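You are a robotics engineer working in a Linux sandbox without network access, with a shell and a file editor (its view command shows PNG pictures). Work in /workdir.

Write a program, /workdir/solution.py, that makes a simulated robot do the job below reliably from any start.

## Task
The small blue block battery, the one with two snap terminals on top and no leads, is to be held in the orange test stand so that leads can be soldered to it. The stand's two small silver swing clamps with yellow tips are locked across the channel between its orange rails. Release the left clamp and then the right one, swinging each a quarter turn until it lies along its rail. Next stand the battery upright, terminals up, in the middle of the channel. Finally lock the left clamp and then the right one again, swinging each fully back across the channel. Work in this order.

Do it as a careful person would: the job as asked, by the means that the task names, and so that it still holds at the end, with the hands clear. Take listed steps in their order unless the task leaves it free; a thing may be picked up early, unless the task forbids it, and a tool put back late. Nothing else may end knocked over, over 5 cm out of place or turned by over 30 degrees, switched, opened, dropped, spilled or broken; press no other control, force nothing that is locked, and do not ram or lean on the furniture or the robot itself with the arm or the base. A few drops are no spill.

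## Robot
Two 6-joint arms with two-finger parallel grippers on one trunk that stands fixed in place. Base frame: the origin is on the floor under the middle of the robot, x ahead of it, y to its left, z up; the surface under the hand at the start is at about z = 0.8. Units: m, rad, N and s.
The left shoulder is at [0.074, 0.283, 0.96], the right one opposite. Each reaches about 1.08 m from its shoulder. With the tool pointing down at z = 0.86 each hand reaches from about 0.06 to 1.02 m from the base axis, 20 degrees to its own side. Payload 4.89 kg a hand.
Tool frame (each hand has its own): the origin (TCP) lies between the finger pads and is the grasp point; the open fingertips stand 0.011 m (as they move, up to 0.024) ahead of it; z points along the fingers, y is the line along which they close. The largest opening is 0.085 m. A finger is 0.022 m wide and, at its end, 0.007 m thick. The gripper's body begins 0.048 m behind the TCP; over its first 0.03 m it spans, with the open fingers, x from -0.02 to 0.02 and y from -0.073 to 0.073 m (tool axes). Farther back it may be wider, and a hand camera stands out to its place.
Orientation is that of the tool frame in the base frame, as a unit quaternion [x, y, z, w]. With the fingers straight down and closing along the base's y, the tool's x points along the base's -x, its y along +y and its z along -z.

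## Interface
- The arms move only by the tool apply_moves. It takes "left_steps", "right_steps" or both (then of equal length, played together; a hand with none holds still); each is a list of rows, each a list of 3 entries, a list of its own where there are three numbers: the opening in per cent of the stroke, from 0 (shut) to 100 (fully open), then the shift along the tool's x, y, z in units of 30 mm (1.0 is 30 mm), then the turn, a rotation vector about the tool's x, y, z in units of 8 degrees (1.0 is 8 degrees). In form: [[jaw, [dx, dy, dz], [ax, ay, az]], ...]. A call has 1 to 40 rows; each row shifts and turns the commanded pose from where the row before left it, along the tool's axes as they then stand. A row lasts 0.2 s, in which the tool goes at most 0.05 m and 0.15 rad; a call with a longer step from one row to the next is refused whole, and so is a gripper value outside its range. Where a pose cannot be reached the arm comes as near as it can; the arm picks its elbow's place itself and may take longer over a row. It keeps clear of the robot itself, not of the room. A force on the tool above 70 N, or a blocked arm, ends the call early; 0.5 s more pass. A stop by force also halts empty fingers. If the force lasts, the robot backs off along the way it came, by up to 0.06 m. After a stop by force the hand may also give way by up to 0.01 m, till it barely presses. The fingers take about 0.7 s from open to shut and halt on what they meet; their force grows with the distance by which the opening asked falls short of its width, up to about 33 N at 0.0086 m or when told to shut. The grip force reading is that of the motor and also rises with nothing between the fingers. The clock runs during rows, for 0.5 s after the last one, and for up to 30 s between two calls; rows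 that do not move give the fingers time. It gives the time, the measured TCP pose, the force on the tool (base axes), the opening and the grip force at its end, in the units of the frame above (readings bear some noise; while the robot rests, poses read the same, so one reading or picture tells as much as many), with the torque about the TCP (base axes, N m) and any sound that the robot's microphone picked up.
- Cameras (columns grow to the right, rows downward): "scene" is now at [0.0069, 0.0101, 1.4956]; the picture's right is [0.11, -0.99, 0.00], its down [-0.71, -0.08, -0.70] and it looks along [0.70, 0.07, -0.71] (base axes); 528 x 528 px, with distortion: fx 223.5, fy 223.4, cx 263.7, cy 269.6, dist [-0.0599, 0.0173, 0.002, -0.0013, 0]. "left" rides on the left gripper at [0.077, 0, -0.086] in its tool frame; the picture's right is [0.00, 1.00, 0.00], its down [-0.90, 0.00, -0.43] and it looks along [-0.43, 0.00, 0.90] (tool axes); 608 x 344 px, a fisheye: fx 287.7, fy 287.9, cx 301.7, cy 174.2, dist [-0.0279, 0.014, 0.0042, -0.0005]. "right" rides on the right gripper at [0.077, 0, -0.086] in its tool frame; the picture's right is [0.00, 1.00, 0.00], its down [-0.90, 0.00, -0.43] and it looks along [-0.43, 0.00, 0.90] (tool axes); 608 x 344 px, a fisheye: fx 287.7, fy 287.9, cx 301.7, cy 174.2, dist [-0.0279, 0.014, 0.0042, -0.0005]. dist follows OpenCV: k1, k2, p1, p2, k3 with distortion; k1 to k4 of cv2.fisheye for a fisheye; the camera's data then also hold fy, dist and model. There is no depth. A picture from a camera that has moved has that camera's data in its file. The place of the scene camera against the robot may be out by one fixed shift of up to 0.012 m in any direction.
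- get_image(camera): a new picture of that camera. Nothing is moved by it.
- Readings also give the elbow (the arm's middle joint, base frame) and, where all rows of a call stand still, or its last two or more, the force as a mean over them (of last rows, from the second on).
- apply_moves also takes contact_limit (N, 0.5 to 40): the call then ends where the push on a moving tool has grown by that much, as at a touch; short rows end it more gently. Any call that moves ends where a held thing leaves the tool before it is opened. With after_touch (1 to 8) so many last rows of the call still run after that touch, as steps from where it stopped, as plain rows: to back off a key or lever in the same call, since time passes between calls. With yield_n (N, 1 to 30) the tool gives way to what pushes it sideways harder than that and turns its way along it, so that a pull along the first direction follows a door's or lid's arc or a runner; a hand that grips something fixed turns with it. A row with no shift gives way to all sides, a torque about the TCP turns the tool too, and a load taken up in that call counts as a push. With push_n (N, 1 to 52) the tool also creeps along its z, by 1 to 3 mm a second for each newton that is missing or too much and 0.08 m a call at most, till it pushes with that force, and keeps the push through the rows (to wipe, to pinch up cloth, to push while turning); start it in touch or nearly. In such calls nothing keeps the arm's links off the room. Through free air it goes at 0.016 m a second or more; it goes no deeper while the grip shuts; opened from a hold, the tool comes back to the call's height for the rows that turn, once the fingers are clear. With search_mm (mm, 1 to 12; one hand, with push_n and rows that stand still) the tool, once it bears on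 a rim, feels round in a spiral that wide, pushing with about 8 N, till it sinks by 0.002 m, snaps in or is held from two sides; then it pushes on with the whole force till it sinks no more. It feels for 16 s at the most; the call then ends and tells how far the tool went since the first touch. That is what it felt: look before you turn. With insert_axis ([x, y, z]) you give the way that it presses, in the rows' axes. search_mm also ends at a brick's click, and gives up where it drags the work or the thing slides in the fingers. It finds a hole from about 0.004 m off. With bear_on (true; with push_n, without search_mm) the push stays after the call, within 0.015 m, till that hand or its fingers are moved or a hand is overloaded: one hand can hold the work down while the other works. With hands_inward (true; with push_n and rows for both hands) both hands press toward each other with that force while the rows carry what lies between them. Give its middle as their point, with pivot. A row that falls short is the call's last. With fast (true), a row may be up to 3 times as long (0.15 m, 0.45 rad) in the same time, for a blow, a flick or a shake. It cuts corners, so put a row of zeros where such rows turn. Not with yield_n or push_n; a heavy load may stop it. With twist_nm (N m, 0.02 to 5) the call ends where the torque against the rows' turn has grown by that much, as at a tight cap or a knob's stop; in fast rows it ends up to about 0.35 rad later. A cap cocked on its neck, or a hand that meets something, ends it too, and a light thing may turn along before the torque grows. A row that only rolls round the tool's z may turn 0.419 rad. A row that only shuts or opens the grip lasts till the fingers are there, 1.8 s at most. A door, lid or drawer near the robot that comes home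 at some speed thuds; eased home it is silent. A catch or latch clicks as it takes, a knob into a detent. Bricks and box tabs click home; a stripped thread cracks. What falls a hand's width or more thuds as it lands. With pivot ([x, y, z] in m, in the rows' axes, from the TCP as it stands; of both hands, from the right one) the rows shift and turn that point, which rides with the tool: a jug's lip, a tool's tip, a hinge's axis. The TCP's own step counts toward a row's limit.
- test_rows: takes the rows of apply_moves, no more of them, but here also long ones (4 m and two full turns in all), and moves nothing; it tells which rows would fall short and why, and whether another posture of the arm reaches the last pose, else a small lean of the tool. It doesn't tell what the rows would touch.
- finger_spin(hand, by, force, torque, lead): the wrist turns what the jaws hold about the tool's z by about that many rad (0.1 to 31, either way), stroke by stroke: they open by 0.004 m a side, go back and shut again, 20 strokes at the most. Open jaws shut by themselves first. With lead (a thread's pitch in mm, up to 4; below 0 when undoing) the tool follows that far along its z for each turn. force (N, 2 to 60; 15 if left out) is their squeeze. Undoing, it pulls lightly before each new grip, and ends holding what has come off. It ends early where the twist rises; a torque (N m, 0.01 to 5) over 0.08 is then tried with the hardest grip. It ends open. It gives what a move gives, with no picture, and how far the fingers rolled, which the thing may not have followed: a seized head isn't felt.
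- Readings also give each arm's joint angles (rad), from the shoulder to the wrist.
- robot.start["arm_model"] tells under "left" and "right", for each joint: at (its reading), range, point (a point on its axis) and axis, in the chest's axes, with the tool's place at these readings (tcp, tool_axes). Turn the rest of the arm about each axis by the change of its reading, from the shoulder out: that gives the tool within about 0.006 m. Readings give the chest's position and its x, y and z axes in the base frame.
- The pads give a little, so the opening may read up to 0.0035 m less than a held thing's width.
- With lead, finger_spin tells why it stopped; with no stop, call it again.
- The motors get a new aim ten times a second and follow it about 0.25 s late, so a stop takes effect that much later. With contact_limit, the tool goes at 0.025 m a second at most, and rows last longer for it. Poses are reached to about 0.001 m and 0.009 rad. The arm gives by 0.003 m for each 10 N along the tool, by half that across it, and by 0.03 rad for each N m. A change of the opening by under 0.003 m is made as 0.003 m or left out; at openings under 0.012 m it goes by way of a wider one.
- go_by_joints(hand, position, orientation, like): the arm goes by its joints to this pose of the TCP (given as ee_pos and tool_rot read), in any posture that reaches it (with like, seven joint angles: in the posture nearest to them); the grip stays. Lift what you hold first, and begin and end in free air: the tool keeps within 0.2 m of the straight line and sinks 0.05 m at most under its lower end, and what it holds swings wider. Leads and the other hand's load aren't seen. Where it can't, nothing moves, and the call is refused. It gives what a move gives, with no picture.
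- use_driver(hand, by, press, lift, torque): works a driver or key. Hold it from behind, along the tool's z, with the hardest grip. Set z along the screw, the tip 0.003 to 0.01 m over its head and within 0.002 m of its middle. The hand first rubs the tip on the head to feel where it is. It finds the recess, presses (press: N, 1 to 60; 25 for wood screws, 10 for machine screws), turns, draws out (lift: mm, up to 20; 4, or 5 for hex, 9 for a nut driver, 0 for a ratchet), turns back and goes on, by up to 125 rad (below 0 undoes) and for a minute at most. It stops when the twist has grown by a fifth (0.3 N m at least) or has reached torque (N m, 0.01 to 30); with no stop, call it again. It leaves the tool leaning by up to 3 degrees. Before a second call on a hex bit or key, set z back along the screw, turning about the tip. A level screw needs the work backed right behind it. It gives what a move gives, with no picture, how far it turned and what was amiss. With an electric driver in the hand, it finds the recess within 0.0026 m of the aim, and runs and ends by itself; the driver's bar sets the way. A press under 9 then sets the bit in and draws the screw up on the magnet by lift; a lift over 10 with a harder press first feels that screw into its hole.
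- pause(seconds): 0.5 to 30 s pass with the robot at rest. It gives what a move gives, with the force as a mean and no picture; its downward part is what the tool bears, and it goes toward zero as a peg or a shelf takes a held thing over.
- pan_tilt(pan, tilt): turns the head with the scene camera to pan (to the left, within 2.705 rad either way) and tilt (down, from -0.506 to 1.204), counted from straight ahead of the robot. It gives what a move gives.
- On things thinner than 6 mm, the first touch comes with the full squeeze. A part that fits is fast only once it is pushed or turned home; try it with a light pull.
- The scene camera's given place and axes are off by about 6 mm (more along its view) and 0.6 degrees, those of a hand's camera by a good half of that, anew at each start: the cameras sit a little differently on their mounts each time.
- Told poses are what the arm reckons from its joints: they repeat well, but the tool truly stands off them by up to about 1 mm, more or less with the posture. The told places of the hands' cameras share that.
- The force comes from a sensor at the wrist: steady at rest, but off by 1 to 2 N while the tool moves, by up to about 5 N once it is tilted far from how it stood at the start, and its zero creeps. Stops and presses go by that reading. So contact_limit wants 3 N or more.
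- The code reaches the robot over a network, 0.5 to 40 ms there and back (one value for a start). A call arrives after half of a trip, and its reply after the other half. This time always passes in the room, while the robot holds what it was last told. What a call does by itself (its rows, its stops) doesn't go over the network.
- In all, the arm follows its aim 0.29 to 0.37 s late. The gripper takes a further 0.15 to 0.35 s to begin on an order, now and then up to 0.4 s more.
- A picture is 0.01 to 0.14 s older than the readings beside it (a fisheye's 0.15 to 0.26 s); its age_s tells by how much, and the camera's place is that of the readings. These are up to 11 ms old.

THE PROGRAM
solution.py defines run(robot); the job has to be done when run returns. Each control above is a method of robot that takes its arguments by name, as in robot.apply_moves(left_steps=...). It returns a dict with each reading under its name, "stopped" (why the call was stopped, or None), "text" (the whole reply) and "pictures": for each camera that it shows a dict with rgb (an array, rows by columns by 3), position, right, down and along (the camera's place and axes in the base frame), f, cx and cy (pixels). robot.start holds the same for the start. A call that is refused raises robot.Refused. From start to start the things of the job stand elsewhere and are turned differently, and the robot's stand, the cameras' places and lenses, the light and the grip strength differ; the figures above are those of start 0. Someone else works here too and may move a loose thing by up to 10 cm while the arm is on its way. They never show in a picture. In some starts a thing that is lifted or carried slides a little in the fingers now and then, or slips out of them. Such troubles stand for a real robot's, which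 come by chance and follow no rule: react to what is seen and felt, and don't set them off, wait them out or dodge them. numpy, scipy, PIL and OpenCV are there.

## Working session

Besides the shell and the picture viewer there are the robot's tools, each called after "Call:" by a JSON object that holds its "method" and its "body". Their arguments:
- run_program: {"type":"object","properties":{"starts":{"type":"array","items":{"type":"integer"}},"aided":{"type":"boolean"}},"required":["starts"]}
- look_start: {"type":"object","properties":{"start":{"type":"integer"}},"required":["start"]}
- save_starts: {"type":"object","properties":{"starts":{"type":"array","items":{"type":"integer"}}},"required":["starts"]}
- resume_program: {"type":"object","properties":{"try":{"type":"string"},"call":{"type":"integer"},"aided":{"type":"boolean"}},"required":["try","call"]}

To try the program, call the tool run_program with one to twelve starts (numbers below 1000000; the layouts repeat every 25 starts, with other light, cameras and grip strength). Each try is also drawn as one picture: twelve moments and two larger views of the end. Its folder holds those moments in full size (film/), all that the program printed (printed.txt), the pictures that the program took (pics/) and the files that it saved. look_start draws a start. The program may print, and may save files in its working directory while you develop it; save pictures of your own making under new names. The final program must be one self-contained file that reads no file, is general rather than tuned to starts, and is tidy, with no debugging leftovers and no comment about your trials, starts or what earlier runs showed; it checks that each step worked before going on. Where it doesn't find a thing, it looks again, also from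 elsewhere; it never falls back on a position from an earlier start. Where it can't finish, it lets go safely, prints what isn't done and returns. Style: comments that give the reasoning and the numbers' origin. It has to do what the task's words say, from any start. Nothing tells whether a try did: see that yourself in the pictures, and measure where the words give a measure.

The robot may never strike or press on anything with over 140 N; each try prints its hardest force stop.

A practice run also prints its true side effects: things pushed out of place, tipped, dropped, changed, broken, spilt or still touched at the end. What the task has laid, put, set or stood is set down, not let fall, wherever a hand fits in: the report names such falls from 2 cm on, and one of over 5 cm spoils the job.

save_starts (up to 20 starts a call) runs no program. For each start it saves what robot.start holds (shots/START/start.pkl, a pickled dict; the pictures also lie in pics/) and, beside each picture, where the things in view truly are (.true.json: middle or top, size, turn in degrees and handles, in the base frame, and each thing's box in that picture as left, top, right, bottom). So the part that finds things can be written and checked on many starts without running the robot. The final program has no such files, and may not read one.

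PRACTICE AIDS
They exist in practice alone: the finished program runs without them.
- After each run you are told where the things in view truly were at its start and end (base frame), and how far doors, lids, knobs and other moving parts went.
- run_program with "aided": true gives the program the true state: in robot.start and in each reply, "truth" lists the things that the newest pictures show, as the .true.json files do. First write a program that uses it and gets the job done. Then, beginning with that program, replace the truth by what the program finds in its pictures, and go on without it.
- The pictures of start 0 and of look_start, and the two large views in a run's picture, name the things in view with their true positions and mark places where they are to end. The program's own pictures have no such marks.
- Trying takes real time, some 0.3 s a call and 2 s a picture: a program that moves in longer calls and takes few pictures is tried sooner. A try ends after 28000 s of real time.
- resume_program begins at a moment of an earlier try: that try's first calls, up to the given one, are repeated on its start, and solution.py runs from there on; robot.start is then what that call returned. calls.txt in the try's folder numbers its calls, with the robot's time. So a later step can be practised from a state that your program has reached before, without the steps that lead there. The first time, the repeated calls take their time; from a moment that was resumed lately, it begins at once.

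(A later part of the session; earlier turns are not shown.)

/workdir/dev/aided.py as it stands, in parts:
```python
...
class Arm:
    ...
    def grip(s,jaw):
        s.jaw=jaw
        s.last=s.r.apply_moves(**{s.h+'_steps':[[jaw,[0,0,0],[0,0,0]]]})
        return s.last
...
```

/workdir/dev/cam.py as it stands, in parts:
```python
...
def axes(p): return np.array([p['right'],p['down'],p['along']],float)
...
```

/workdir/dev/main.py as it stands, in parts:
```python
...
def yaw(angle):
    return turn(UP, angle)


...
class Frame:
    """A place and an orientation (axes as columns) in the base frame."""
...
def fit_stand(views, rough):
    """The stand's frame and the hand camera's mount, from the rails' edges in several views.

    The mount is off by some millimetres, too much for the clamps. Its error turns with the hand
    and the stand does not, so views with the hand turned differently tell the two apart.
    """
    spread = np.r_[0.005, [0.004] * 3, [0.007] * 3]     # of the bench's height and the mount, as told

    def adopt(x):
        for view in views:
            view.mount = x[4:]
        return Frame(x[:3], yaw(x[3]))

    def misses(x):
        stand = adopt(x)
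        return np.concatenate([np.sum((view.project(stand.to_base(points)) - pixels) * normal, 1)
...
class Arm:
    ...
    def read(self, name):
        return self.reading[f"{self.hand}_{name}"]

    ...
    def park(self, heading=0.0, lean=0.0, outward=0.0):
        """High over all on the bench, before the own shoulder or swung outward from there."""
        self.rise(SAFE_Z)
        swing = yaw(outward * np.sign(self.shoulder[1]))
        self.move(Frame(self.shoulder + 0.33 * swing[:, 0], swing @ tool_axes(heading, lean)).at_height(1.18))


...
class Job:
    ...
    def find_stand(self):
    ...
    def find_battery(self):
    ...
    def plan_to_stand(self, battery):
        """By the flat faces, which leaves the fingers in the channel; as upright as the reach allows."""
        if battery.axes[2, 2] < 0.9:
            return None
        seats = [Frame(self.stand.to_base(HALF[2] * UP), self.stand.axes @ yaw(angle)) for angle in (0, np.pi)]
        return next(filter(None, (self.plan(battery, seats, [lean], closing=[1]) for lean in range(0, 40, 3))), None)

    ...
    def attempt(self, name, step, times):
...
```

```bash
cd /workdir/dev; sed -n 420,760p main.py
```

```text
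        if miss < 0.003 + 0.33 / view.pixels_per_metre(place):
            found.append((miss / outline.depth_of_colour ** 2, frame.origin))
    return [place for _, place in sorted(found, key=lambda item: item[0])]


def locate_battery(outlines):
    """The battery's frame from its outlines in views from different sides; z may point to either end."""
    across = [np.eye(3) - np.outer(outline.ray, outline.ray) for outline in outlines]
    crossing = np.linalg.solve(sum(across), sum(a @ outline.eye for a, outline in zip(across, outlines)))
    frame, miss = fit_battery(outlines, [(lambda x, axes=axes: Frame(x[:3], turn(x[3:], 1) @ axes),
                                          [*crossing, 0.03, 0.03, 0]) for axes in resting_axes()])
    if miss > 0.0015:
        raise Setback("the blue outlines don't fit the battery")
    # The fit is good to a few degrees, so a face that is nearly level is taken to rest flat.
    if np.abs(frame.axes[2]).max() > np.cos(np.radians(8)):
        frame.axes = levelled(frame.axes)
    return frame


def terminals_out(battery, views):
    """The battery's frame with z toward the terminals, or None if no view faces an end of it."""
    x, y = (values.ravel() for values in np.meshgrid(np.linspace(-0.01, 0.01, 21), np.linspace(-0.006, 0.006, 13)))
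    on_terminal = np.hypot(np.abs(x) - TERMINAL_X, y) < 0.0025
    ends = [battery, Frame(battery.origin, battery.axes * [1, -1, -1])]
    facing, blueness = [], []
    for end in ends:
        face = end.to_base(np.c_[x, y, np.full_like(x, HALF[2] + 0.001)])
        cosines = [unit(view.camera.origin - face.mean(0)) @ end.axes[:, 2] for view in views]
        view = views[np.argmax(cosines)]
        blue = sample(view.blue, view.project(face))
        facing.append(max(cosines) > 0.4)
        blueness.append(blue[on_terminal].mean() / max(np.percentile(blue, 85), 0.01))
    print("ends", facing, np.round(blueness, 2))  # DEV
    # Where the terminals would be, the foot has over 0.7 of its blue and the other end under 0.45.
    if all(facing):
        return ends[np.argmin(blueness)]
    if any(facing):
        seen = np.argmax(facing)
        return ends[seen if blueness[seen] < 0.58 else 1 - seen]
    return None


# ---------------------------------------------------------------------------------- the arms

class Arm:
    """One arm, moved along lists of tool poses."""

    def __init__(self, robot, hand):
        self.robot, self.hand, self.reading = robot, hand, robot.start
        self.opening = STROKE
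        self.mount = np.zeros(6)
        model = robot.start["arm_model"][hand]
        chest = Frame(robot.start["chest position"], np.array(robot.start["chest axes"]).T)
        self.real = np.linalg.norm(model["axis"], axis=1) > 0.5     # six of the seven listed joints
        self.rest, self.limits = np.array(model["at"])[self.real], np.array(model["range"])[self.real]
        self.points = chest.to_base(model["point"])[self.real]
        self.directions = unit(np.array(model["axis"])[self.real]) @ chest.axes.T
        self.rest_pose = Frame(chest.to_base(model["tcp"]), chest.axes @ np.array(model["tool_axes"]).T)
        self.shoulder = self.points[0]

    def read(self, name):
        return self.reading[f"{self.hand}_{name}"]

    @property
    def pose(self):
        return Frame(self.read("ee_pos"), Rotation.from_quat(self.read("tool_rot")).as_matrix())

    @property
    def holds(self):
        # Told to shut, the fingers stop at the battery's 17 or 26 mm, or else meet.
        return self.opening == 0 and self.read("gripper_width") > 0.01

    def forward(self, joints):
        """The tool's pose at these joint angles, with a point on each joint's axis and its direction."""
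        link, points, directions = Frame(np.zeros(3), np.eye(3)), [], []
        turns = Rotation.from_rotvec(self.directions * (joints - self.rest)[:, None]).as_matrix()
        for point, direction, rotation in zip(self.points, self.directions, turns):
            points.append(link.to_base(point))
            directions.append(link.axes @ direction)
            link = Frame(link.to_base(point - rotation @ point), link.axes @ rotation)
        pose = Frame(link.to_base(self.rest_pose.origin), link.axes @ self.rest_pose.axes)
        return pose, np.array(points), np.array(directions)

    def posture(self, pose):
        """The joint angles for this pose with the elbow up, or None where it is out of easy reach."""
        # Turning the first and the last joint beforehand keeps the solver in the arm's own posture.
        joints = self.rest.copy()
        swing = azimuth(pose.origin - self.shoulder) - azimuth(self.rest_pose.origin - self.shoulder)
        joints[0] += self.directions[0, 2] * wrap(swing)
        now, _, directions = self.forward(joints)
        rest = now.axes.T @ pose.axes
        joints[5] += directions[5] @ now.axes[:, 2] * np.arctan2(rest[1, 0] - rest[0, 1], rest[0, 0] + rest[1, 1])
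        for _ in range(30):
            now, points, directions = self.forward(joints)
            # Angles are weighed as the arcs that they make at 0.3 m.
            error = np.r_[pose.origin - now.origin, 0.3 * Rotation.from_matrix(pose.axes @ now.axes.T).as_rotvec()]
            if np.linalg.norm(error) < 3e-4:
                joints[5] = wrap(joints[5])
                within = np.all((joints > self.limits[:, 0] + 0.05) & (joints < self.limits[:, 1] - 0.05))
                # An elbow bent by 0.3 rad leaves about 1 cm of reach in hand.
                return joints if within and joints[2] > 0.3 else None
            jacobian = np.r_[np.cross(directions, now.origin - points).T, 0.3 * directions.T]
            change = jacobian.T @ np.linalg.solve(jacobian @ jacobian.T + 1e-4 * np.eye(6), error)
            joints += change * min(1, 0.4 / np.abs(change).max())
            joints[2] = max(joints[2], 0.1)
        return None

    def route(self, poses):
        """The poses, with more put in on long stretches.

        These follow the joints, so that the hand goes round the shoulder and the wrist turns the
        way that has no stop in it; only the height changes evenly.
        """
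        route, last, joints = [], self.pose, np.array(self.read("joint angles"))[self.real]
        for pose in poses:
            target = self.posture(pose)
            if target is not None:
                count = int(np.abs(target - joints).max() / 0.6) + 1
                for share in np.arange(1, count) / count:
                    height = last.origin[2] + share * (pose.origin[2] - last.origin[2])
                    route.append(self.forward(joints + share * (target - joints))[0].at_height(height))
                joints = target
            route.append(pose)
            last = pose
        return route

    def rows(self, poses, step, arc):
        """Rows for the route through these poses, none longer than `step` or turning more than `arc`."""
        rows, last = [], self.pose
        for pose in self.route(poses):
            shift = pose.origin - last.origin
            spin = Rotation.from_matrix(last.axes.T @ pose.axes).as_rotvec()
            count = int(max(np.linalg.norm(shift) / step, np.linalg.norm(spin) / arc)) + 1
            for i in range(count):
                local = shift / count @ last.axes @ turn(spin, i / count)
                rows.append([100 * self.opening / STROKE, list(local / 0.03), list(np.degrees(spin / count) / 8)])
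            last = pose
        return rows

    def can_reach(self, poses):
        """The arm's model sorts out most poses at once; the robot's own test also knows its body."""
        if any(self.posture(pose) is None for pose in poses[::-1]):
            return False
        try:
            return "every row is in reach" in self.robot.test_rows(**{f"{self.hand}_steps": self.rows(poses, 1, 1)})
        except self.robot.Refused:
            return False

    def play(self, rows, **options):
        self.reading = self.robot.apply_moves(**{f"{self.hand}_steps": rows}, **options)
        return self.reading["stopped"]

    def move(self, *poses, step=0.04, within=0.005):
        rows = self.rows(poses, step, 0.13)
        for i in range(0, len(rows), 40):
            stopped = self.play(rows[i:i + 40])
            if stopped:
                raise Setback(stopped)
        if np.linalg.norm(self.pose.origin - poses[-1].origin) > within:
            raise Setback("the arm fell short")

    def feel(self, *poses, step, force):
        """Move gently and tell whether something was met. Stops lag by 0.3 s, or a row and a half."""
        rows = self.rows(poses, step, 0.13)
        return any(self.play(rows[i:i + 40], contact_limit=force) for i in range(0, len(rows), 40))

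    def set_opening(self, opening):
        self.opening = opening
        self.play([[100 * opening / STROKE, [0, 0, 0], [0, 0, 0]]])

    def rise(self, z):
        """Straight up to this height, or as near to it as the arm gets."""
        if self.pose.origin[2] < z:
            self.move(self.pose.at_height(z), step=0.015, within=np.inf)

    def picture(self):
        # A picture is up to 0.26 s older than its camera's place, so the hand rests first.
        self.reading = self.robot.pause(seconds=0.5)
        return View(self.robot.get_image(camera=self.hand)["pictures"][self.hand], self.mount)

    def look(self, point, distance, heading=None, roll=0.0, aside=0.0, least_lean=0.0, lowest=0.9):
        """A view of the point, with the hand as near to upright as the arm's reach allows.

        The camera stays farther off than `distance` where the TCP would else come under `lowest`.
        """
        if heading is None:
            heading = azimuth(point - self.shoulder)
        # 0.25 rad off the fingers' direction the point shows near the middle, well clear of them.
        sight = turn([1, 0, 0], aside) @ [-np.sin(0.25), 0, np.cos(0.25)]
        for lean in sorted(np.radians(np.arange(-42, 55, 6)), key=lambda lean: abs(lean - least_lean - 0.01)):
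            axes = tool_axes(heading, lean, roll)
            needed = (point[2] - axes[2] @ CAMERA - lowest) / (axes[2] @ sight)
            pose = Frame(point - axes @ (max(distance, needed) * sight + CAMERA), axes)
            if self.can_reach([pose]):
                self.move(pose)
                return self.picture()
        raise OutOfReach("the camera can't be brought there")

    def park(self, heading=0.0, lean=0.0, outward=0.0):
        """High over all on the bench, before the own shoulder or swung outward from there."""
        self.rise(SAFE_Z)
        swing = yaw(outward * np.sign(self.shoulder[1]))
        self.move(Frame(self.shoulder + 0.33 * swing[:, 0], swing @ tool_axes(heading, lean)).at_height(1.18))


# ---------------------------------------------------------------------------------- the job

# One move of the battery: the tool's pose at the grip and at the goal, the battery's axis along which
# the jaws close, and the TCP's height on the way.
Transfer = namedtuple("Transfer", "grip place axis height")


class Job:
    def __init__(self, robot):
        self.robot = robot
        self.arms = [Arm(robot, "left"), Arm(robot, "right")]
        self.arm = self.stand = None
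        self.last_seen = None       # where to look for the battery first
        self.first_seen = None      # where it stood on the bench
        self.picked_at = None       # the tool's pose at the last grip
        self.failed_grips = []      # the battery's axis and place, so that the next grip is another one

    def survey(self, arms):
        """Views of the bench, from more and more places."""
        def scene():
            return View(self.robot.get_image(camera="scene")["pictures"]["scene"])

        yield scene()
        for arm in arms:
            yield arm.picture()
        for arm in arms:
            arm.park()
        for heading in (0, 0.8, -0.8, 1.6, -1.6):
            self.robot.pan_tilt(pan=heading, tilt=0.8)
            for arm in arms:
                # No hand turns far inward, toward the other one.
                if heading * np.sign(arm.shoulder[1]) > -1:
                    arm.park(heading, 0.2)
                    yield arm.picture()
            yield scene()

    # ------------------------------------------------------------------ the stand and its clamps

    def find_stand(self):
        first_views = [View(picture) for picture in self.robot.start["pictures"].values()]
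        self.last_seen = next((place for view in first_views for place in spot_batteries(view)), None)
        for view in itertools.chain(first_views, self.survey(self.arms)):
            rough = spot_stand(view)
            if rough is None:
                continue
            self.arm, other = sorted(self.arms, key=lambda arm: np.linalg.norm(arm.shoulder - rough.origin))
            other.park(outward=np.pi / 4)
            views = [self.arm.look(rough.origin, 0.27, rough.heading)]
            rough = spot_stand(views[0])
            if rough is None:
                continue
            views += [self.arm.look(rough.origin, 0.18, rough.heading, least_lean=0.45),
                      self.arm.look(rough.origin, 0.18, rough.heading, roll=-1.0),
                      self.arm.look(rough.origin, 0.17, rough.heading, roll=np.pi / 2)]
            self.stand, self.arm.mount = fit_stand(views, rough)
            print("stand", self.arm.hand, np.round(self.stand.origin, 4), np.round(np.degrees(self.stand.heading), 1))  # DEV
            return
        raise Setback("the stand is not in sight")

    def swing(self, side, target, attempt):
        """Push the clamp's fin round with the shut fingertips till the clamp meets its stop."""
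        arm, stand = self.arm, self.stand
        begin = stand.axes @ yaw(LOCKED_HEADING[side] + LOCKED + RELEASED - target)[:, 0]
        end = stand.axes @ yaw(LOCKED_HEADING[side] + target)[:, 0]
        # The tips go between the bar's top (5.5 mm) and the fin's (17.5 mm); the fingers' stepped
        # backs can catch on the fin's top edge, so each new attempt is made at another height.
        low = (0.0075, 0.0065, 0.0095)[attempt % 3]

        def pose(a, b, z, lean):
            """Tips at a and b from the pivot, along the clamp's first and last direction.

            Rolled, the hand turns its slim side to the battery. A leaning hand is moved on so that it
            crosses the fin's middle where an upright one would, and its lowest edge is at z.
            """
            axes = tool_axes(stand.heading, lean, np.pi / 2)
            tips = stand.to_base(PIVOT[side] + [0.009 * np.tan(lean), 0, z + FINGER_THICKNESS * np.sin(lean)])
            return Frame(tips + a * begin + b * end - TIP * axes[:, 2], axes)

        # The tips (14 x 22 mm) start behind the fin and circle the pivot at 24 mm, clear of its cap.
        arc = [(0.019, -0.021), (0.019, -0.0145)]
        arc += [(0.024 * np.cos(angle), 0.024 * np.sin(angle)) for angle in np.radians([-20, 0, 20, 35])]
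        arc += [(0.020, 0.019)]
        # Leaning just a little would put the step of a finger's back right on the fin's top edge.
        for lean in np.radians([0, *range(24, 46, 3)]):
            above, clear = pose(*arc[0], 0.07, lean), pose(0.021, 0.019, 0.07, lean)
            sweep = [pose(a, b, low, lean) for a, b in arc]
            home = pose(0.005, 0.019, low, lean)
            if arm.can_reach([above, *sweep, home, clear]):
                break
        else:
            raise OutOfReach("the clamp is out of reach")

        arm.set_opening(0)
        arm.move(above, pose(*arc[0], 0.03, lean), step=0.025)
        if arm.feel(sweep[0], step=0.003, force=5):
            raise Setback("something lies where the fingertips have to go")
        # A clamp takes about 15 N to leave its rest and next to nothing after that.
        if arm.feel(*sweep[1:], step=0.003, force=40):
            raise Setback("the clamp is blocked")
        met = arm.feel(home, step=0.0005, force=6)
        short = (arm.pose.origin - pose(0, 0, low, lean).origin) @ begin
        arm.move(pose(0.021, 0.019, low, lean), clear, step=0.01)

        # The angle shows best, to about 4 degrees, when the camera looks along the clamp.
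        view = arm.look(stand.to_base(PIVOT[side]), 0.2, stand.heading, roll=target)
        angle = clamp_angle(view, stand, side)
        print("swing", side, round(np.degrees(lean)), met, round(short * 1000, 1), round(np.degrees(angle)))  # DEV
        # At the stop the tips' middle is half their width and half a fin, 12.5 mm at most, from the pivot.
        if not met or short > 0.0155 or abs(angle - target) > np.radians(7):
            raise Setback(f"the clamp stands {np.degrees(abs(angle - target)):.0f} degrees from its stop")

    # ------------------------------------------------------------------ the battery

    def inspect(self, place):
        """The frame of the battery at or near this place."""
        arm = self.arm
        # The first view is wide enough for a battery that has been moved or has tumbled.
        views = [arm.look(place, 0.32, lowest=SAFE_Z)]
        place = min(spot_batteries(views[0]), key=lambda other: np.linalg.norm(other - place), default=None)
        if place is None:
            raise Setback("the battery is not there")
        views += [arm.look(place, 0.22, aside=aside, lowest=SAFE_Z) for aside in (0.35, -0.35)]
        battery = locate_battery([outline_at(view, place) for view in views])
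        if abs(battery.axes[2, 2]) < 0.7:
            # It lies: look at both its ends, or at the one that is in reach.
            outward = azimuth(place - arm.shoulder)
            heading = outward + wrap(2 * (azimuth(battery.axes[:, 2]) + np.pi / 2 - outward)) / 2
            for aside in (-0.6, 0.6):
                with contextlib.suppress(OutOfReach):
                    views.append(arm.look(battery.origin, 0.25, heading, aside=aside, lowest=SAFE_Z))
            battery = locate_battery([outline_at(view, battery.origin) for view in views])
        battery = terminals_out(battery, views)
        if battery is None:
            raise Setback("the battery's ends can't be seen")
        print("battery", np.round(battery.origin, 4), np.round(np.degrees(battery.heading), 1), np.round(battery.axes[:, 2], 2))  # DEV
        return battery
```

```bash
cd /workdir/dev; sed -n 760,1040p main.py; cat mk.sh; cat ovdrop.py
```

```text
        return battery

    def find_battery(self):
        hints = [] if self.last_seen is None else [self.last_seen]
        spotted = (place for view in self.survey([self.arm]) for place in spot_batteries(view))
        for place in itertools.chain(hints, spotted):
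            # A battery that is moved between two views spoils them, so each place gets a second look.
            for _ in range(2):
                try:
                    battery = self.inspect(place)
                except Setback as setback:
                    print(f"Looking for the battery: {setback}.")
                    continue
                self.last_seen = battery.origin
                if self.first_seen is None:
                    self.first_seen = battery.origin
                return battery
        raise Setback("the battery is not in sight")

    def is_seated(self, battery):
        """Upright on both ledges (these leave it 5 mm each way) and square to the rails."""
        offset = self.stand.to_local(battery.origin) - HALF[2] * UP
        square = abs(np.cos(battery.heading - self.stand.heading)) > np.cos(np.radians(10))
        return battery.axes[2, 2] > 0.99 and square and np.abs(offset).max() < 0.004

    def room_around(self, frame, battery):
        """A grid of points on the bench round the frame, and how far each is from any other thing."""
        view = self.arm.look(frame.origin, 0.38, lowest=SAFE_Z)
        x, y = np.meshgrid(*[np.arange(-0.25, 0.25, 0.002)] * 2)
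        points = frame.to_base(np.stack([x, y, 0 * x], -1))
        pixels = view.project(points).reshape(*x.shape, 2)
        shown = np.all((pixels > 0) & (pixels < view.blue.shape[::-1]), axis=-1)
        # Shadows on the bench keep over half its light; things on it are darker in some colour.
        bare = (shown & (sample(view.darkest, pixels) > 0.55)) | (np.linalg.norm(points - battery.origin, axis=-1) < 0.045)
        return points.reshape(-1, 3), 0.002 * cv2.distanceTransform(bare.astype(np.uint8), cv2.DIST_L2, 5).ravel()

    def rests_free(self, battery):
        """On the bench itself, with the 7 cm round it that a leaning hand needs."""
        if battery.origin[2] - half_height(battery.axes) > BENCH_Z + 0.006 or np.abs(battery.axes[2]).max() < 0.99:
            return False
        points, room = self.room_around(Frame(battery.origin, np.eye(3)).at_height(BENCH_Z), battery)
        print("room", room[np.linalg.norm(points - battery.origin, axis=1).argmin()])  # DEV
        return room[np.linalg.norm(points - battery.origin, axis=1).argmin()] > 0.07

    def free_spot(self, battery):
        """The barest place in easy reach, on the bench between the battery's first place and the stand."""
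        onward = yaw(azimuth(self.stand.origin - self.first_seen))
        strip = Frame(self.first_seen + 0.1 * onward[:, 0], onward).at_height(BENCH_Z)
        points, room = self.room_around(strip, battery)
        x, y, _ = strip.to_local(points).T
        reach = np.linalg.norm((points - self.arm.shoulder)[:, :2], axis=1)
        # More than 10 cm of room are of no use; the hand turns most freely 0.55 m from the shoulder.
        merit = np.minimum(room, 0.1) - 0.2 * np.abs(reach - 0.55)
        best = np.where((x > -0.1) & (np.abs(y) < 0.15), merit, -np.inf).argmax()
        print("spot", np.round(points[best], 3), room[best], reach[best])  # DEV
        if room[best] < 0.04:
            raise Setback("there is no room on the bench")
        return points[best]

    def plan(self, battery, goals, leans, closing=(1, 0, 2), height=CARRY_Z):
        """The first Transfer, closing along one of these axes of the battery, to one of the goals; or None."""
        barred = {axis for axis, at in self.failed_grips if np.linalg.norm(at - battery.origin) < 0.005}
        for goal, lean, axis, sense in itertools.product(goals, np.radians(leans), closing, (1, -1)):
            line = sense * battery.axes[:, axis]
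            if abs(line[2]) > 0.75 or axis in barred:
                continue
            # Shutting, the jaws turn a battery that leans sideways square to themselves.
            held = Frame(battery.origin, aligned(battery.axes, line, unit(line * [1, 1, 0])))
            axes = tool_axes(azimuth(line) - np.pi / 2, lean)
            # The pads hold best with their whole length, so the tips go 13 mm past the battery's middle,
            # as far as their lower corner stays 2.5 mm over what it rests on, now and at the goal.
            tips = 0.013 * axes[:, 2]
            for rest in (held.axes, goal.axes):
                up = held.axes @ rest[2]
                corner = half_height(rest) + tips @ up - FINGER_HALF_WIDTH * abs(axes[:, 0] @ up)
                tips += max(0, 0.0025 - corner) * up
            grip = Frame(battery.origin + tips - TIP * axes[:, 2], axes)
            place = grip.carried(held, goal)
            # There the jaws have to be level again, and the camera must not dip toward the bench.
            level = abs(place.axes[2, 1]) < 0.05 and place.axes[2, 2] < -0.55 and (place.axes @ CAMERA)[2] > 0
            way = [grip.at_height(SAFE_Z), grip, grip.at_height(height),
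                   place.at_height(height), place, place.at_height(SAFE_Z)]
            if level and self.arm.can_reach(way):
                print("plan", round(np.degrees(lean)), axis, sense, np.round(goal.origin, 3))  # DEV
                return Transfer(grip, place, axis, height)
        return None

    def plan_to_stand(self, battery):
        """By the flat faces, which leaves the fingers in the channel; as upright as the reach allows."""
        if battery.axes[2, 2] < 0.9:
            return None
        seats = [Frame(self.stand.to_base(HALF[2] * UP), self.stand.axes @ yaw(angle)) for angle in (0, np.pi)]
        return next(filter(None, (self.plan(battery, seats, [lean], closing=[1]) for lean in range(0, 40, 3))), None)

    def plan_to_tip(self, battery):
        """A quarter turn toward upright, on the spot: from its head onto a side, or from a side onto its foot."""
        if battery.axes[2, 2] > 0.7:
            return None
        across, _, terminals = battery.axes.T
        outward = np.sign(across @ (battery.origin - self.arm.shoulder)) * across
        turned = [aligned(battery.axes, terminals, new) for new in ([UP] if terminals[2] > -0.7 else [outward, -outward])]
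        goals = [Frame(battery.origin, axes).at_height(BENCH_Z + half_height(axes)) for axes in turned]
        # The hand begins leaning back, its camera uppermost, and ends leaning forward.
        return self.plan(battery, goals, (-50, -55, -45), height=TURN_Z)

    def plan_to_free_spot(self, battery):
        """The same way up, but in the open and facing so that the next move is in reach."""
        spot = self.free_spot(battery)
        axes = levelled(battery.axes)
        front = axes[:, 0] if abs(axes[2, 2]) > 0.7 else axes[:, 2]
        facing = azimuth(spot - self.arm.shoulder) - azimuth(front)
        goals = [Frame(spot + half_height(axes) * UP, yaw(facing + np.radians(off)) @ axes)
                 for off in sorted(range(-150, 181, 30), key=abs)]
        useful = [goal for goal in goals if self.plan_to_stand(goal) or self.plan_to_tip(goal)]
        return self.plan(battery, useful, sorted(range(-45, 46, 5), key=abs))

    def check_unmoved(self, battery):
        misses = outline_at(self.arm.picture(), battery.origin).misses(battery)
        print("unmoved", np.round(1000 * np.array([misses.min(), misses.max()]), 1))  # DEV
        # A finger may hide a part of the battery, but no blue may show outside its place.
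        if misses.min() < -0.005:
            raise Setback("the battery has been moved")

    def pick(self, battery, transfer):
        arm, grip, width = self.arm, transfer.grip, SIZE[transfer.axis]
        arm.set_opening(width + 0.022)
        arm.move(grip.at_height(SAFE_Z))
        self.failed_grips.append((transfer.axis, battery.origin))      # till it proves good
        if arm.feel(grip.raised(0.05), step=0.005, force=5):
            raise Setback("something is in the hand's way")
        self.check_unmoved(battery)
        if arm.feel(grip, step=0.004, force=5):
            # Stopped by what lies beside the battery: 6 mm of it between the pads will do.
            tips = arm.pose.to_base([0, 0, TIP])
            if tips[2] > battery.origin[2] + half_height(battery.axes) - 0.008:
                raise Setback("the fingers can't get round the battery")
            arm.move(arm.pose.raised(0.002))
        self.check_unmoved(battery)
        self.picked_at = arm.pose
        arm.set_opening(0)
        print("width", arm.read("gripper_width"))  # DEV
        if abs(arm.read("gripper_width") - width) > 0.005:
            raise Setback("the grip on the battery is not right")
        self.failed_grips.clear()

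    def carry(self, place, height):
        arm = self.arm
        try:
            arm.rise(height)
            arm.move(place.at_height(height), step=0.025)
        finally:
            self.last_seen = np.r_[arm.pose.origin[:2], BENCH_Z + HALF[2]]
        if not arm.holds:
            raise Setback("the battery has slipped out")

    def touch_down(self, place):
        """Feel all the way down, since the battery may have slid in the fingers; the last of it slowly."""
        arm = self.arm
        met = arm.feel(place.raised(0.005), step=0.002, force=4) or arm.feel(place.raised(-0.008), step=0.0006, force=4)
        print("touch", met, np.round(1000 * (arm.pose.origin - place.origin), 1), arm.read("ft_force"))  # DEV
        if not arm.holds:
            raise Setback("the battery has slipped out")
        if not met:
            raise Setback("the battery has met nothing to stand on")

    def centre_on_stand(self, place):
        """Set the held battery down, see how it stands, and shift it till it is in the middle.

        One view tells that only now, when the foot's height is known; it may have moved in the fingers.
        """
        arm, stand = self.arm, self.stand
        seat = Frame(stand.to_base(HALF[2] * UP), stand.axes)

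        for _ in range(4):
            self.touch_down(place)
            # The pads mirror the battery with about a third of its blue.
            outline = outline_at(arm.picture(), seat.origin, faintest=0.5)
            battery, miss = fit_battery([outline], [(lambda x: Frame(seat.to_base([*x, 0]), seat.axes), [0, 0])])
            offset = seat.to_local(battery.origin)
            print("centre", np.round(1000 * offset, 1), round(1000 * miss, 2))  # DEV
            if miss > 0.001:
                # A clear outline fits to 0.5 mm. Without one, a touch at the expected height has to do.
                if np.linalg.norm(arm.pose.origin - place.origin) < 0.004:
                    return
                break
            if np.abs(offset).max() < 0.002:
                return
            place = arm.pose.carried(battery, seat)
            arm.move(arm.pose.raised(0.008), place.raised(0.008), step=0.004)
        raise Setback("the battery doesn't come to stand in the middle")

    def let_go(self):
        self.arm.set_opening(self.arm.read("gripper_width") + 0.016)
        self.arm.rise(SAFE_Z)

    def place_battery(self):
        # On its head among other things it takes four moves: into the open, two quarter turns, onto the stand.
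        for _ in range(6):
            battery = self.find_battery()
            if self.is_seated(battery):
                return
            direct = self.plan_to_stand(battery)
            transfer = (direct or (self.rests_free(battery) and self.plan_to_tip(battery))
                        or self.plan_to_free_spot(battery))
            if transfer is None:
                self.failed_grips.clear()
                raise OutOfReach("no grip on the battery is in reach")
            self.pick(battery, transfer)
            place = self.arm.pose.carried(transfer.grip, transfer.place)
            self.carry(place, transfer.height)
            if direct:
                self.centre_on_stand(place)
            else:
                self.touch_down(place)
            self.let_go()
        raise Setback("the battery doesn't stay in its place")

    # ------------------------------------------------------------------ the whole

    def back_off(self):
        """After a setback: set down what is held, back where it came from, and lift the hand clear."""
        arm = self.arm
        if arm is None:
            return
        if arm.holds:
            try:
                self.carry(self.picked_at, CARRY_Z)
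            except Setback as setback:
                print(f"Taking the battery back: {setback}.")
            if arm.holds:
                arm.feel(arm.pose.at_height(BENCH_Z + TIP), step=0.002, force=4)
                self.let_go()
        arm.rise(SAFE_Z)

    def attempt(self, name, step, times):
        for attempt in range(times):
            try:
                if attempt:
                    self.back_off()
                step(attempt)
                print(f"Done: {name}.")
                return True
            except (Setback, self.robot.Refused) as setback:
                print(f"Setback ({name}): {setback}.")
        return False

    def check_battery(self):
        if not self.is_seated(self.find_battery()):
            raise Setback("it has left its place")

    def work(self):
        """Do the steps in their order; gives the names of those that are not done."""
        steps = [("find the stand", lambda _: self.find_stand(), 3),
                 ("release the left clamp", lambda n: self.swing("left", RELEASED, n), 4),
                 ("release the right clamp", lambda n: self.swing("right", RELEASED, n), 4),
                 ("stand the battery in the channel", lambda _: self.place_battery(), 8),
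                 ("lock the left clamp", lambda n: self.swing("left", LOCKED, n), 4),
                 ("lock the right clamp", lambda n: self.swing("right", LOCKED, n), 4),
                 ("see that the battery still stands", lambda _: self.check_battery(), 2)]

        def left_over(steps):
            return [name for name, _, _ in itertools.dropwhile(lambda step: self.attempt(*step), steps)]

        undone = left_over(steps)
        # If the battery was upset while the clamps were locked, the job begins anew at their release.
        return left_over(steps[1:]) if len(undone) == 1 else undone

    def withdraw(self):
        try:
            self.back_off()
            if self.arm is not None:
                self.arm.park()
        except (Setback, self.robot.Refused) as setback:
            print(f"The hand could not be drawn back: {setback}.")


def run(robot):
    job = Job(robot)
    undone = job.work()
    job.withdraw()
    print(f"Not done: {'; '.join(undone)}." if undone else "The battery stands in the stand, both clamps locked.")
#!/bin/bash
# experiment = main program + an override file
cat /workdir/dev/main.py $1 > /workdir/solution.py


def run(robot):
    import json
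    job = Job(robot)
    rng = np.random.default_rng(int(robot.start["pictures"]["scene"]["rgb"].sum()))
    job.attempt("stand", lambda _: job.find_stand(), 3)
    arm, stand = job.arm, job.stand
    job.attempt("l", lambda n: job.swing("left", RELEASED, n), 3)
    job.attempt("r", lambda n: job.swing("right", RELEASED, n), 3)
    for k in range(3):
        b = job.find_battery()
        kind = rng.choice(KINDS)
        share = {"stand": rng.uniform(0.85, 1.0), "mid": rng.uniform(0.3, 0.8), "near": rng.uniform(0.15, 0.3)}[kind]
        to = job.first_seen + share * (stand.origin - job.first_seen) + rng.normal(0, 0.01, 3)
        t = job.plan(b, [Frame([*to[:2], 0.89], yaw(a)) for a in rng.uniform(-3, 3, 8)], [0, 10, 20, 30], closing=[1])
        job.pick(b, t)
        try:
            job.carry(t.place, CARRY_Z)
            p = arm.pose
            for _ in range(20):
                q = Frame(p.origin, turn([np.cos(a := rng.uniform(0, 6.3)), np.sin(a), 0], rng.uniform(0.4, 0.8)) @ p.axes)
                if q.axes[2, 2] < -0.7 and arm.can_reach([q]):
                    arm.move(q); break
        except Setback as e: print(e)
        arm.set_opening(0.05)
        job.last_seen = np.r_[arm.pose.origin[:2], BENCH_Z + HALF[2]]
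        arm.rise(0.95)
        print("=== dropped", kind, np.round(to, 3))
        ok = job.attempt("place", lambda _: job.place_battery(), 5)
        if not ok: break
    job.withdraw()

KINDS = ["stand", "mid", "near", "stand"]
```

```bash
cd /workdir; ls runs | tail -40; ls runs/$(ls runs | tail -1); cat runs/$(ls runs | tail -1)/printed.txt; ls shots | head -30
```

```text
007_start3
007_start8
008_start8
009_start11
009_start13
009_start21
009_start22
009_start3
009_start9
010_start21
011_start25
012_start25
013_start50
014_start28
014_start33
014_start34
014_start46
015_start34
016_start34
017_start34
018_start101
018_start102
018_start104
018_start105
018_start106
018_start107
019_start0
019_start11
019_start13
019_start8
020_start11
020_start13
020_start3
020_start8
021_start108
021_start110
021_start112
021_start114
021_start118
021_start121
calls.txt
film
film.png
pics
printed.txt
solution.py
stand left [0.7704 0.9685 0.8394] 45.3
Done: find the stand.
swing left 24 True 14.5 90
Done: release the left clamp.
swing right 24 True 9.6 90
Done: release the right clamp.
ends [np.True_, np.False_] [0.16 0.91]
battery [0.7049 0.5638 0.8226] 92.6 [ 0. -0.  1.]
plan 6 1 1 [0.77  0.968 0.862]
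unmoved [-1.1  0.5]
unmoved [-2.7  0.4]
width 0.0177
touch True [-0.1  0.5  0.6] [0.1, 0.2, 1.1]
centre [0.6 1.  0. ] 0.4
ends [np.True_, np.False_] [0.17 0.7 ]
battery [0.7701 0.9689 0.8632] 45.5 [ 0. -0.  1.]
Done: stand the battery in the channel.
swing left 24 True 11.5 0
Done: lock the left clamp.
swing right 24 True 12.7 0
Done: lock the right clamp.
ends [np.True_, np.False_] [0.14 0.68]
battery [0.7701 0.9685 0.8635] 45.2 [ 0. -0.  1.]
Done: see that the battery still stands.
The battery stands in the stand, both clamps locked.
0
1
10
11
12
13
14
15
16
17
18
19
2
20
21
22
23
24
3
4
5
6
7
8
9
```

```bash
cd /workdir; ls shots/0 shots/0/pics; python - <<'E'
import json,glob,re,numpy as np
T={}
for s in range(25):
    for f in glob.glob(f'shots/{s}/pics/*true.json'):
        d=json.load(open(f))
        d=d if isinstance(d,list) else d.get('things',d)
        for t in d:
            T.setdefault(s,{})[t['name']]=t
print(T[0].keys())
print([ (k,v) for k,v in T[0].items() if 'batt' in k or 'stand' in k][:3])
E
```

```text
shots/0:
pics
start.pkl

shots/0/pics:
000_left.json
000_left.png
000_left.true.json
000_right.json
000_right.png
000_right.true.json
000_scene.json
000_scene.png
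000_scene.true.json
dict_keys(['left stand clamp', 'right stand clamp', 'block battery', 'test stand channel', 'first motor bell', 'first brushless motor', 'motor lead', 'second motor bell', 'second brushless motor', 'servo horn', 'third motor bell', 'third brushless motor'])
[('left stand clamp', {'name': 'left stand clamp', 'centre': [0.769, 0.211, 0.848], 'handles': [[0.775, 0.211, 0.853]], 'moves': 'turns', 'axis': [0.0, 0.0, -1.0], 'pivot': [0.759, 0.211, 0.844], 'now': 90.0, 'shut_open': [0.0, 90.0], 'box': [233, 249, 239, 263]}), ('right stand clamp', {'name': 'right stand clamp', 'centre': [0.791, 0.168, 0.848], 'handles': [[0.785, 0.168, 0.853]], 'moves': 'turns', 'axis': [0.0, 0.0, -1.0], 'pivot': [0.801, 0.168, 0.844], 'now': 90.0, 'shut_open': [0.0, 90.0], 'box': [212, 256, 219, 270]}), ('block battery', {'name': 'block battery', 'centre': [0.344, 0.102, 0.824], 'size': [0.026, 0.018, 0.048], 'yaw': 62.0, 'tilt': 0, 'foot_top_z': [0.8, 0.848], 'box': [132, -9, 169, 21]})]
```

```bash
cd /workdir; python - <<'E'
import json,glob,re,numpy as np
T={}
for s in range(25):
    for f in glob.glob(f'shots/{s}/pics/*true.json'):
        d=json.load(open(f))
        d=d if isinstance(d,list) else d.get('things',d)
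        for t in d:
            T.setdefault(s,{})[t['name']]=t
for s in range(25):
    b=T[s].get('block battery'); c=T[s].get('test stand channel')
    print(s, b and b['centre'], c and c.get('centre'), 
      b and [round(float(np.linalg.norm(np.array(b['centre'])-[0.07,y,0.96])),2) for y in (0.425,-0.425)],
      c and [round(float(np.linalg.norm(np.array(c['centre'])-[0.07,y,0.96])),2) for y in (0.425,-0.425)])
for r in sorted(glob.glob('runs/*')):
    s=int(r.split('start')[1])
    try: txt=open(r+'/printed.txt').read()
    except: continue
    m=re.search(r'battery \[([^\]]*)\]',txt)
    if m and T[s%25].get('block battery'):
        p=np.array(m.group(1).split(),float)
        print(r, np.round(np.linalg.norm(p[:2]-T[s%25]['block battery']['centre'][:2]),3))
E
```

```text
Traceback (most recent call last):
  File "<stdin>", line 13, in <module>
KeyError: 'centre'
```

```bash
cd /workdir; python - <<'E'
import json,glob,re,numpy as np
T={}
for s in range(25):
    for f in glob.glob(f'shots/{s}/pics/*true.json'):
        d=json.load(open(f))
        d=d if isinstance(d,list) else d.get('things',d)
        for t in d:
            T.setdefault(s,{})[t['name']]=t
print(T[0]['test stand channel'])
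for s in range(25):
    b=T[s].get('block battery'); c=T[s].get('left stand clamp')
    print(s, b and b['centre'], c and c.get('centre'), 
      b and [round(float(np.linalg.norm(np.array(b['centre'])-[0.07,y,0.96])),2) for y in (0.425,-0.425)],
      c and [round(float(np.linalg.norm(np.array(c['centre'])-[0.07,y,0.96])),2) for y in (0.425,-0.425)])
for r in sorted(glob.glob('runs/*')):
    s=int(r.split('start')[1])
    try: txt=open(r+'/printed.txt').read()
    except: continue
    m=re.search(r'battery \[([^\]]*)\]',txt)
    if m and T[s%25].get('block battery'):
        p=np.array(m.group(1).split(),float)
        print(r, np.round(np.linalg.norm(p[:2]-T[s%25]['block battery']['centre'][:2]),3))
E
```

```text
{'name': 'test stand channel', 'top': [0.78, 0.19, 0.84], 'size': [0.092, 0.036], 'yaw': -90.0}
0 [0.344, 0.102, 0.824] [0.769, 0.211, 0.848] [0.44, 0.61] [0.74, 0.95]
1 [0.544, -0.071, 0.824] [0.819, -0.039, 0.848] [0.7, 0.61] [0.89, 0.85]
2 [0.373, 0.171, 0.824] [0.769, 0.111, 0.848] [0.42, 0.68] [0.77, 0.89]
3 [0.156, -0.795, 0.824] [0.411, -1.17, 0.848] [1.23, 0.4] [1.63, 0.83]
4 [0.567, 0.013, 0.824] [0.869, 0.011, 0.848] [0.66, 0.68] [0.91, 0.92]
5 [0.569, -0.184, 0.824] [0.819, 0.061, 0.848] [0.8, 0.57] [0.84, 0.9]
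6 [0.394, -0.123, 0.824] [0.669, 0.011, 0.848] [0.65, 0.46] [0.74, 0.75]
7 [0.541, -0.172, 0.824] [0.769, 0.112, 0.848] [0.77, 0.55] [0.77, 0.89]
8 [0.744, -0.087, 0.824] None [0.86, 0.77] None
9 [0.268, -0.395, 0.824] [0.719, -0.238, 0.848] [0.85, 0.24] [0.93, 0.68]
10 [0.417, 0.177, 0.824] [0.819, 0.161, 0.848] [0.45, 0.71] [0.8, 0.96]
11 [0.215, -0.028, 0.824] [0.669, 0.011, 0.848] [0.49, 0.44] [0.74, 0.75]
12 [0.286, -0.216, 0.824] [0.669, 0.111, 0.848] [0.69, 0.33] [0.69, 0.81]
13 [0.521, 0.175, 0.824] [0.769, 0.111, 0.848] [0.53, 0.76] [0.77, 0.89]
14 [0.539, 0.115, 0.824] None [0.58, 0.73] None
15 [0.436, -0.095, 0.824] [0.669, 0.062, 0.848] [0.65, 0.51] [0.71, 0.78]
16 [0.535, -0.359, 0.824] None [0.92, 0.49] None
17 [0.279, -0.069, 0.824] [0.719, 0.062, 0.848] [0.55, 0.43] [0.75, 0.82]
18 [0.59, -0.347, 0.824] [0.969, -0.288, 0.848] [0.94, 0.54] [1.15, 0.92]
19 [0.463, -0.004, 0.824] None [0.6, 0.59] None
20 [0.589, 0.189, 0.824] None [0.59, 0.82] None
21 [0.706, 0.564, 0.824] [0.748, 0.976, 0.848] [0.67, 1.18] [0.88, 1.56]
22 [0.442, 0.095, 0.824] [0.869, 0.111, 0.848] [0.52, 0.65] [0.87, 0.97]
23 [0.391, -0.526, 0.824] [0.719, -0.238, 0.848] [1.01, 0.36] [0.93, 0.68]
24 [0.433, 0.106, 0.824] None [0.5, 0.66] None
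runs/013_start50 0.001
runs/014_start28 0.001
runs/014_start33 0.001
runs/014_start34 0.001
runs/014_start46 0.0
runs/015_start34 0.001
runs/016_start34 0.165
runs/017_start34 0.456
runs/018_start101 0.0
runs/018_start102 0.0
runs/018_start104 0.001
runs/018_start105 0.001
runs/018_start106 0.001
runs/018_start107 0.001
runs/019_start0 0.001
runs/019_start11 0.001
runs/019_start13 0.001
runs/019_start8 0.001
runs/020_start11 0.001
runs/020_start13 0.001
runs/020_start3 0.001
runs/020_start8 0.001
runs/021_start108 0.001
runs/021_start110 0.001
runs/021_start112 0.001
runs/021_start114 0.001
runs/021_start118 0.001
runs/021_start121 0.001
```

```bash
cd /workdir/dev; python - <<'E'
s=open('main.py').read()
s=s.replace("""    spread = np.r_[0.005, [0.004] * 3, [0.007] * 3]     # of the bench's height and the mount, as told
""","""    spread = np.r_[0.001, [0.004] * 3, [0.007] * 3]     # told errors of the tool's height and of the mount
""")
open('main.py','w').write(s)
E
cat > ovreach.py <<'E'


def run(robot):
    import io, contextlib as cl
    job = Job(robot)
    job.attempt("stand", lambda _: job.find_stand(), 3)
    arm, stand = job.arm, job.stand
    other = [a for a in job.arms if a is not arm][0]
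    b = job.find_battery()
    arm.park()
    for outward in (45, 90):
        other.park(outward=np.radians(outward))
        out = []
        for k in range(8):
            res = []
            p = b.origin + 0.1 * yaw(k * np.pi / 4)[:, 0]
            for h in (0, 60):
                with cl.redirect_stdout(io.StringIO()):
                    t = job.plan_to_stand(Frame(p, yaw(np.radians(h)) @ b.axes))
                res.append("--" if t is None else str(int(round(np.degrees(np.arccos(min(1, -t.grip.axes[2, 2])))))))
            out.append("/".join(res))
        print(outward, " ".join(out))
E
./mk.sh ovreach.py
```

```text
(no output)
```

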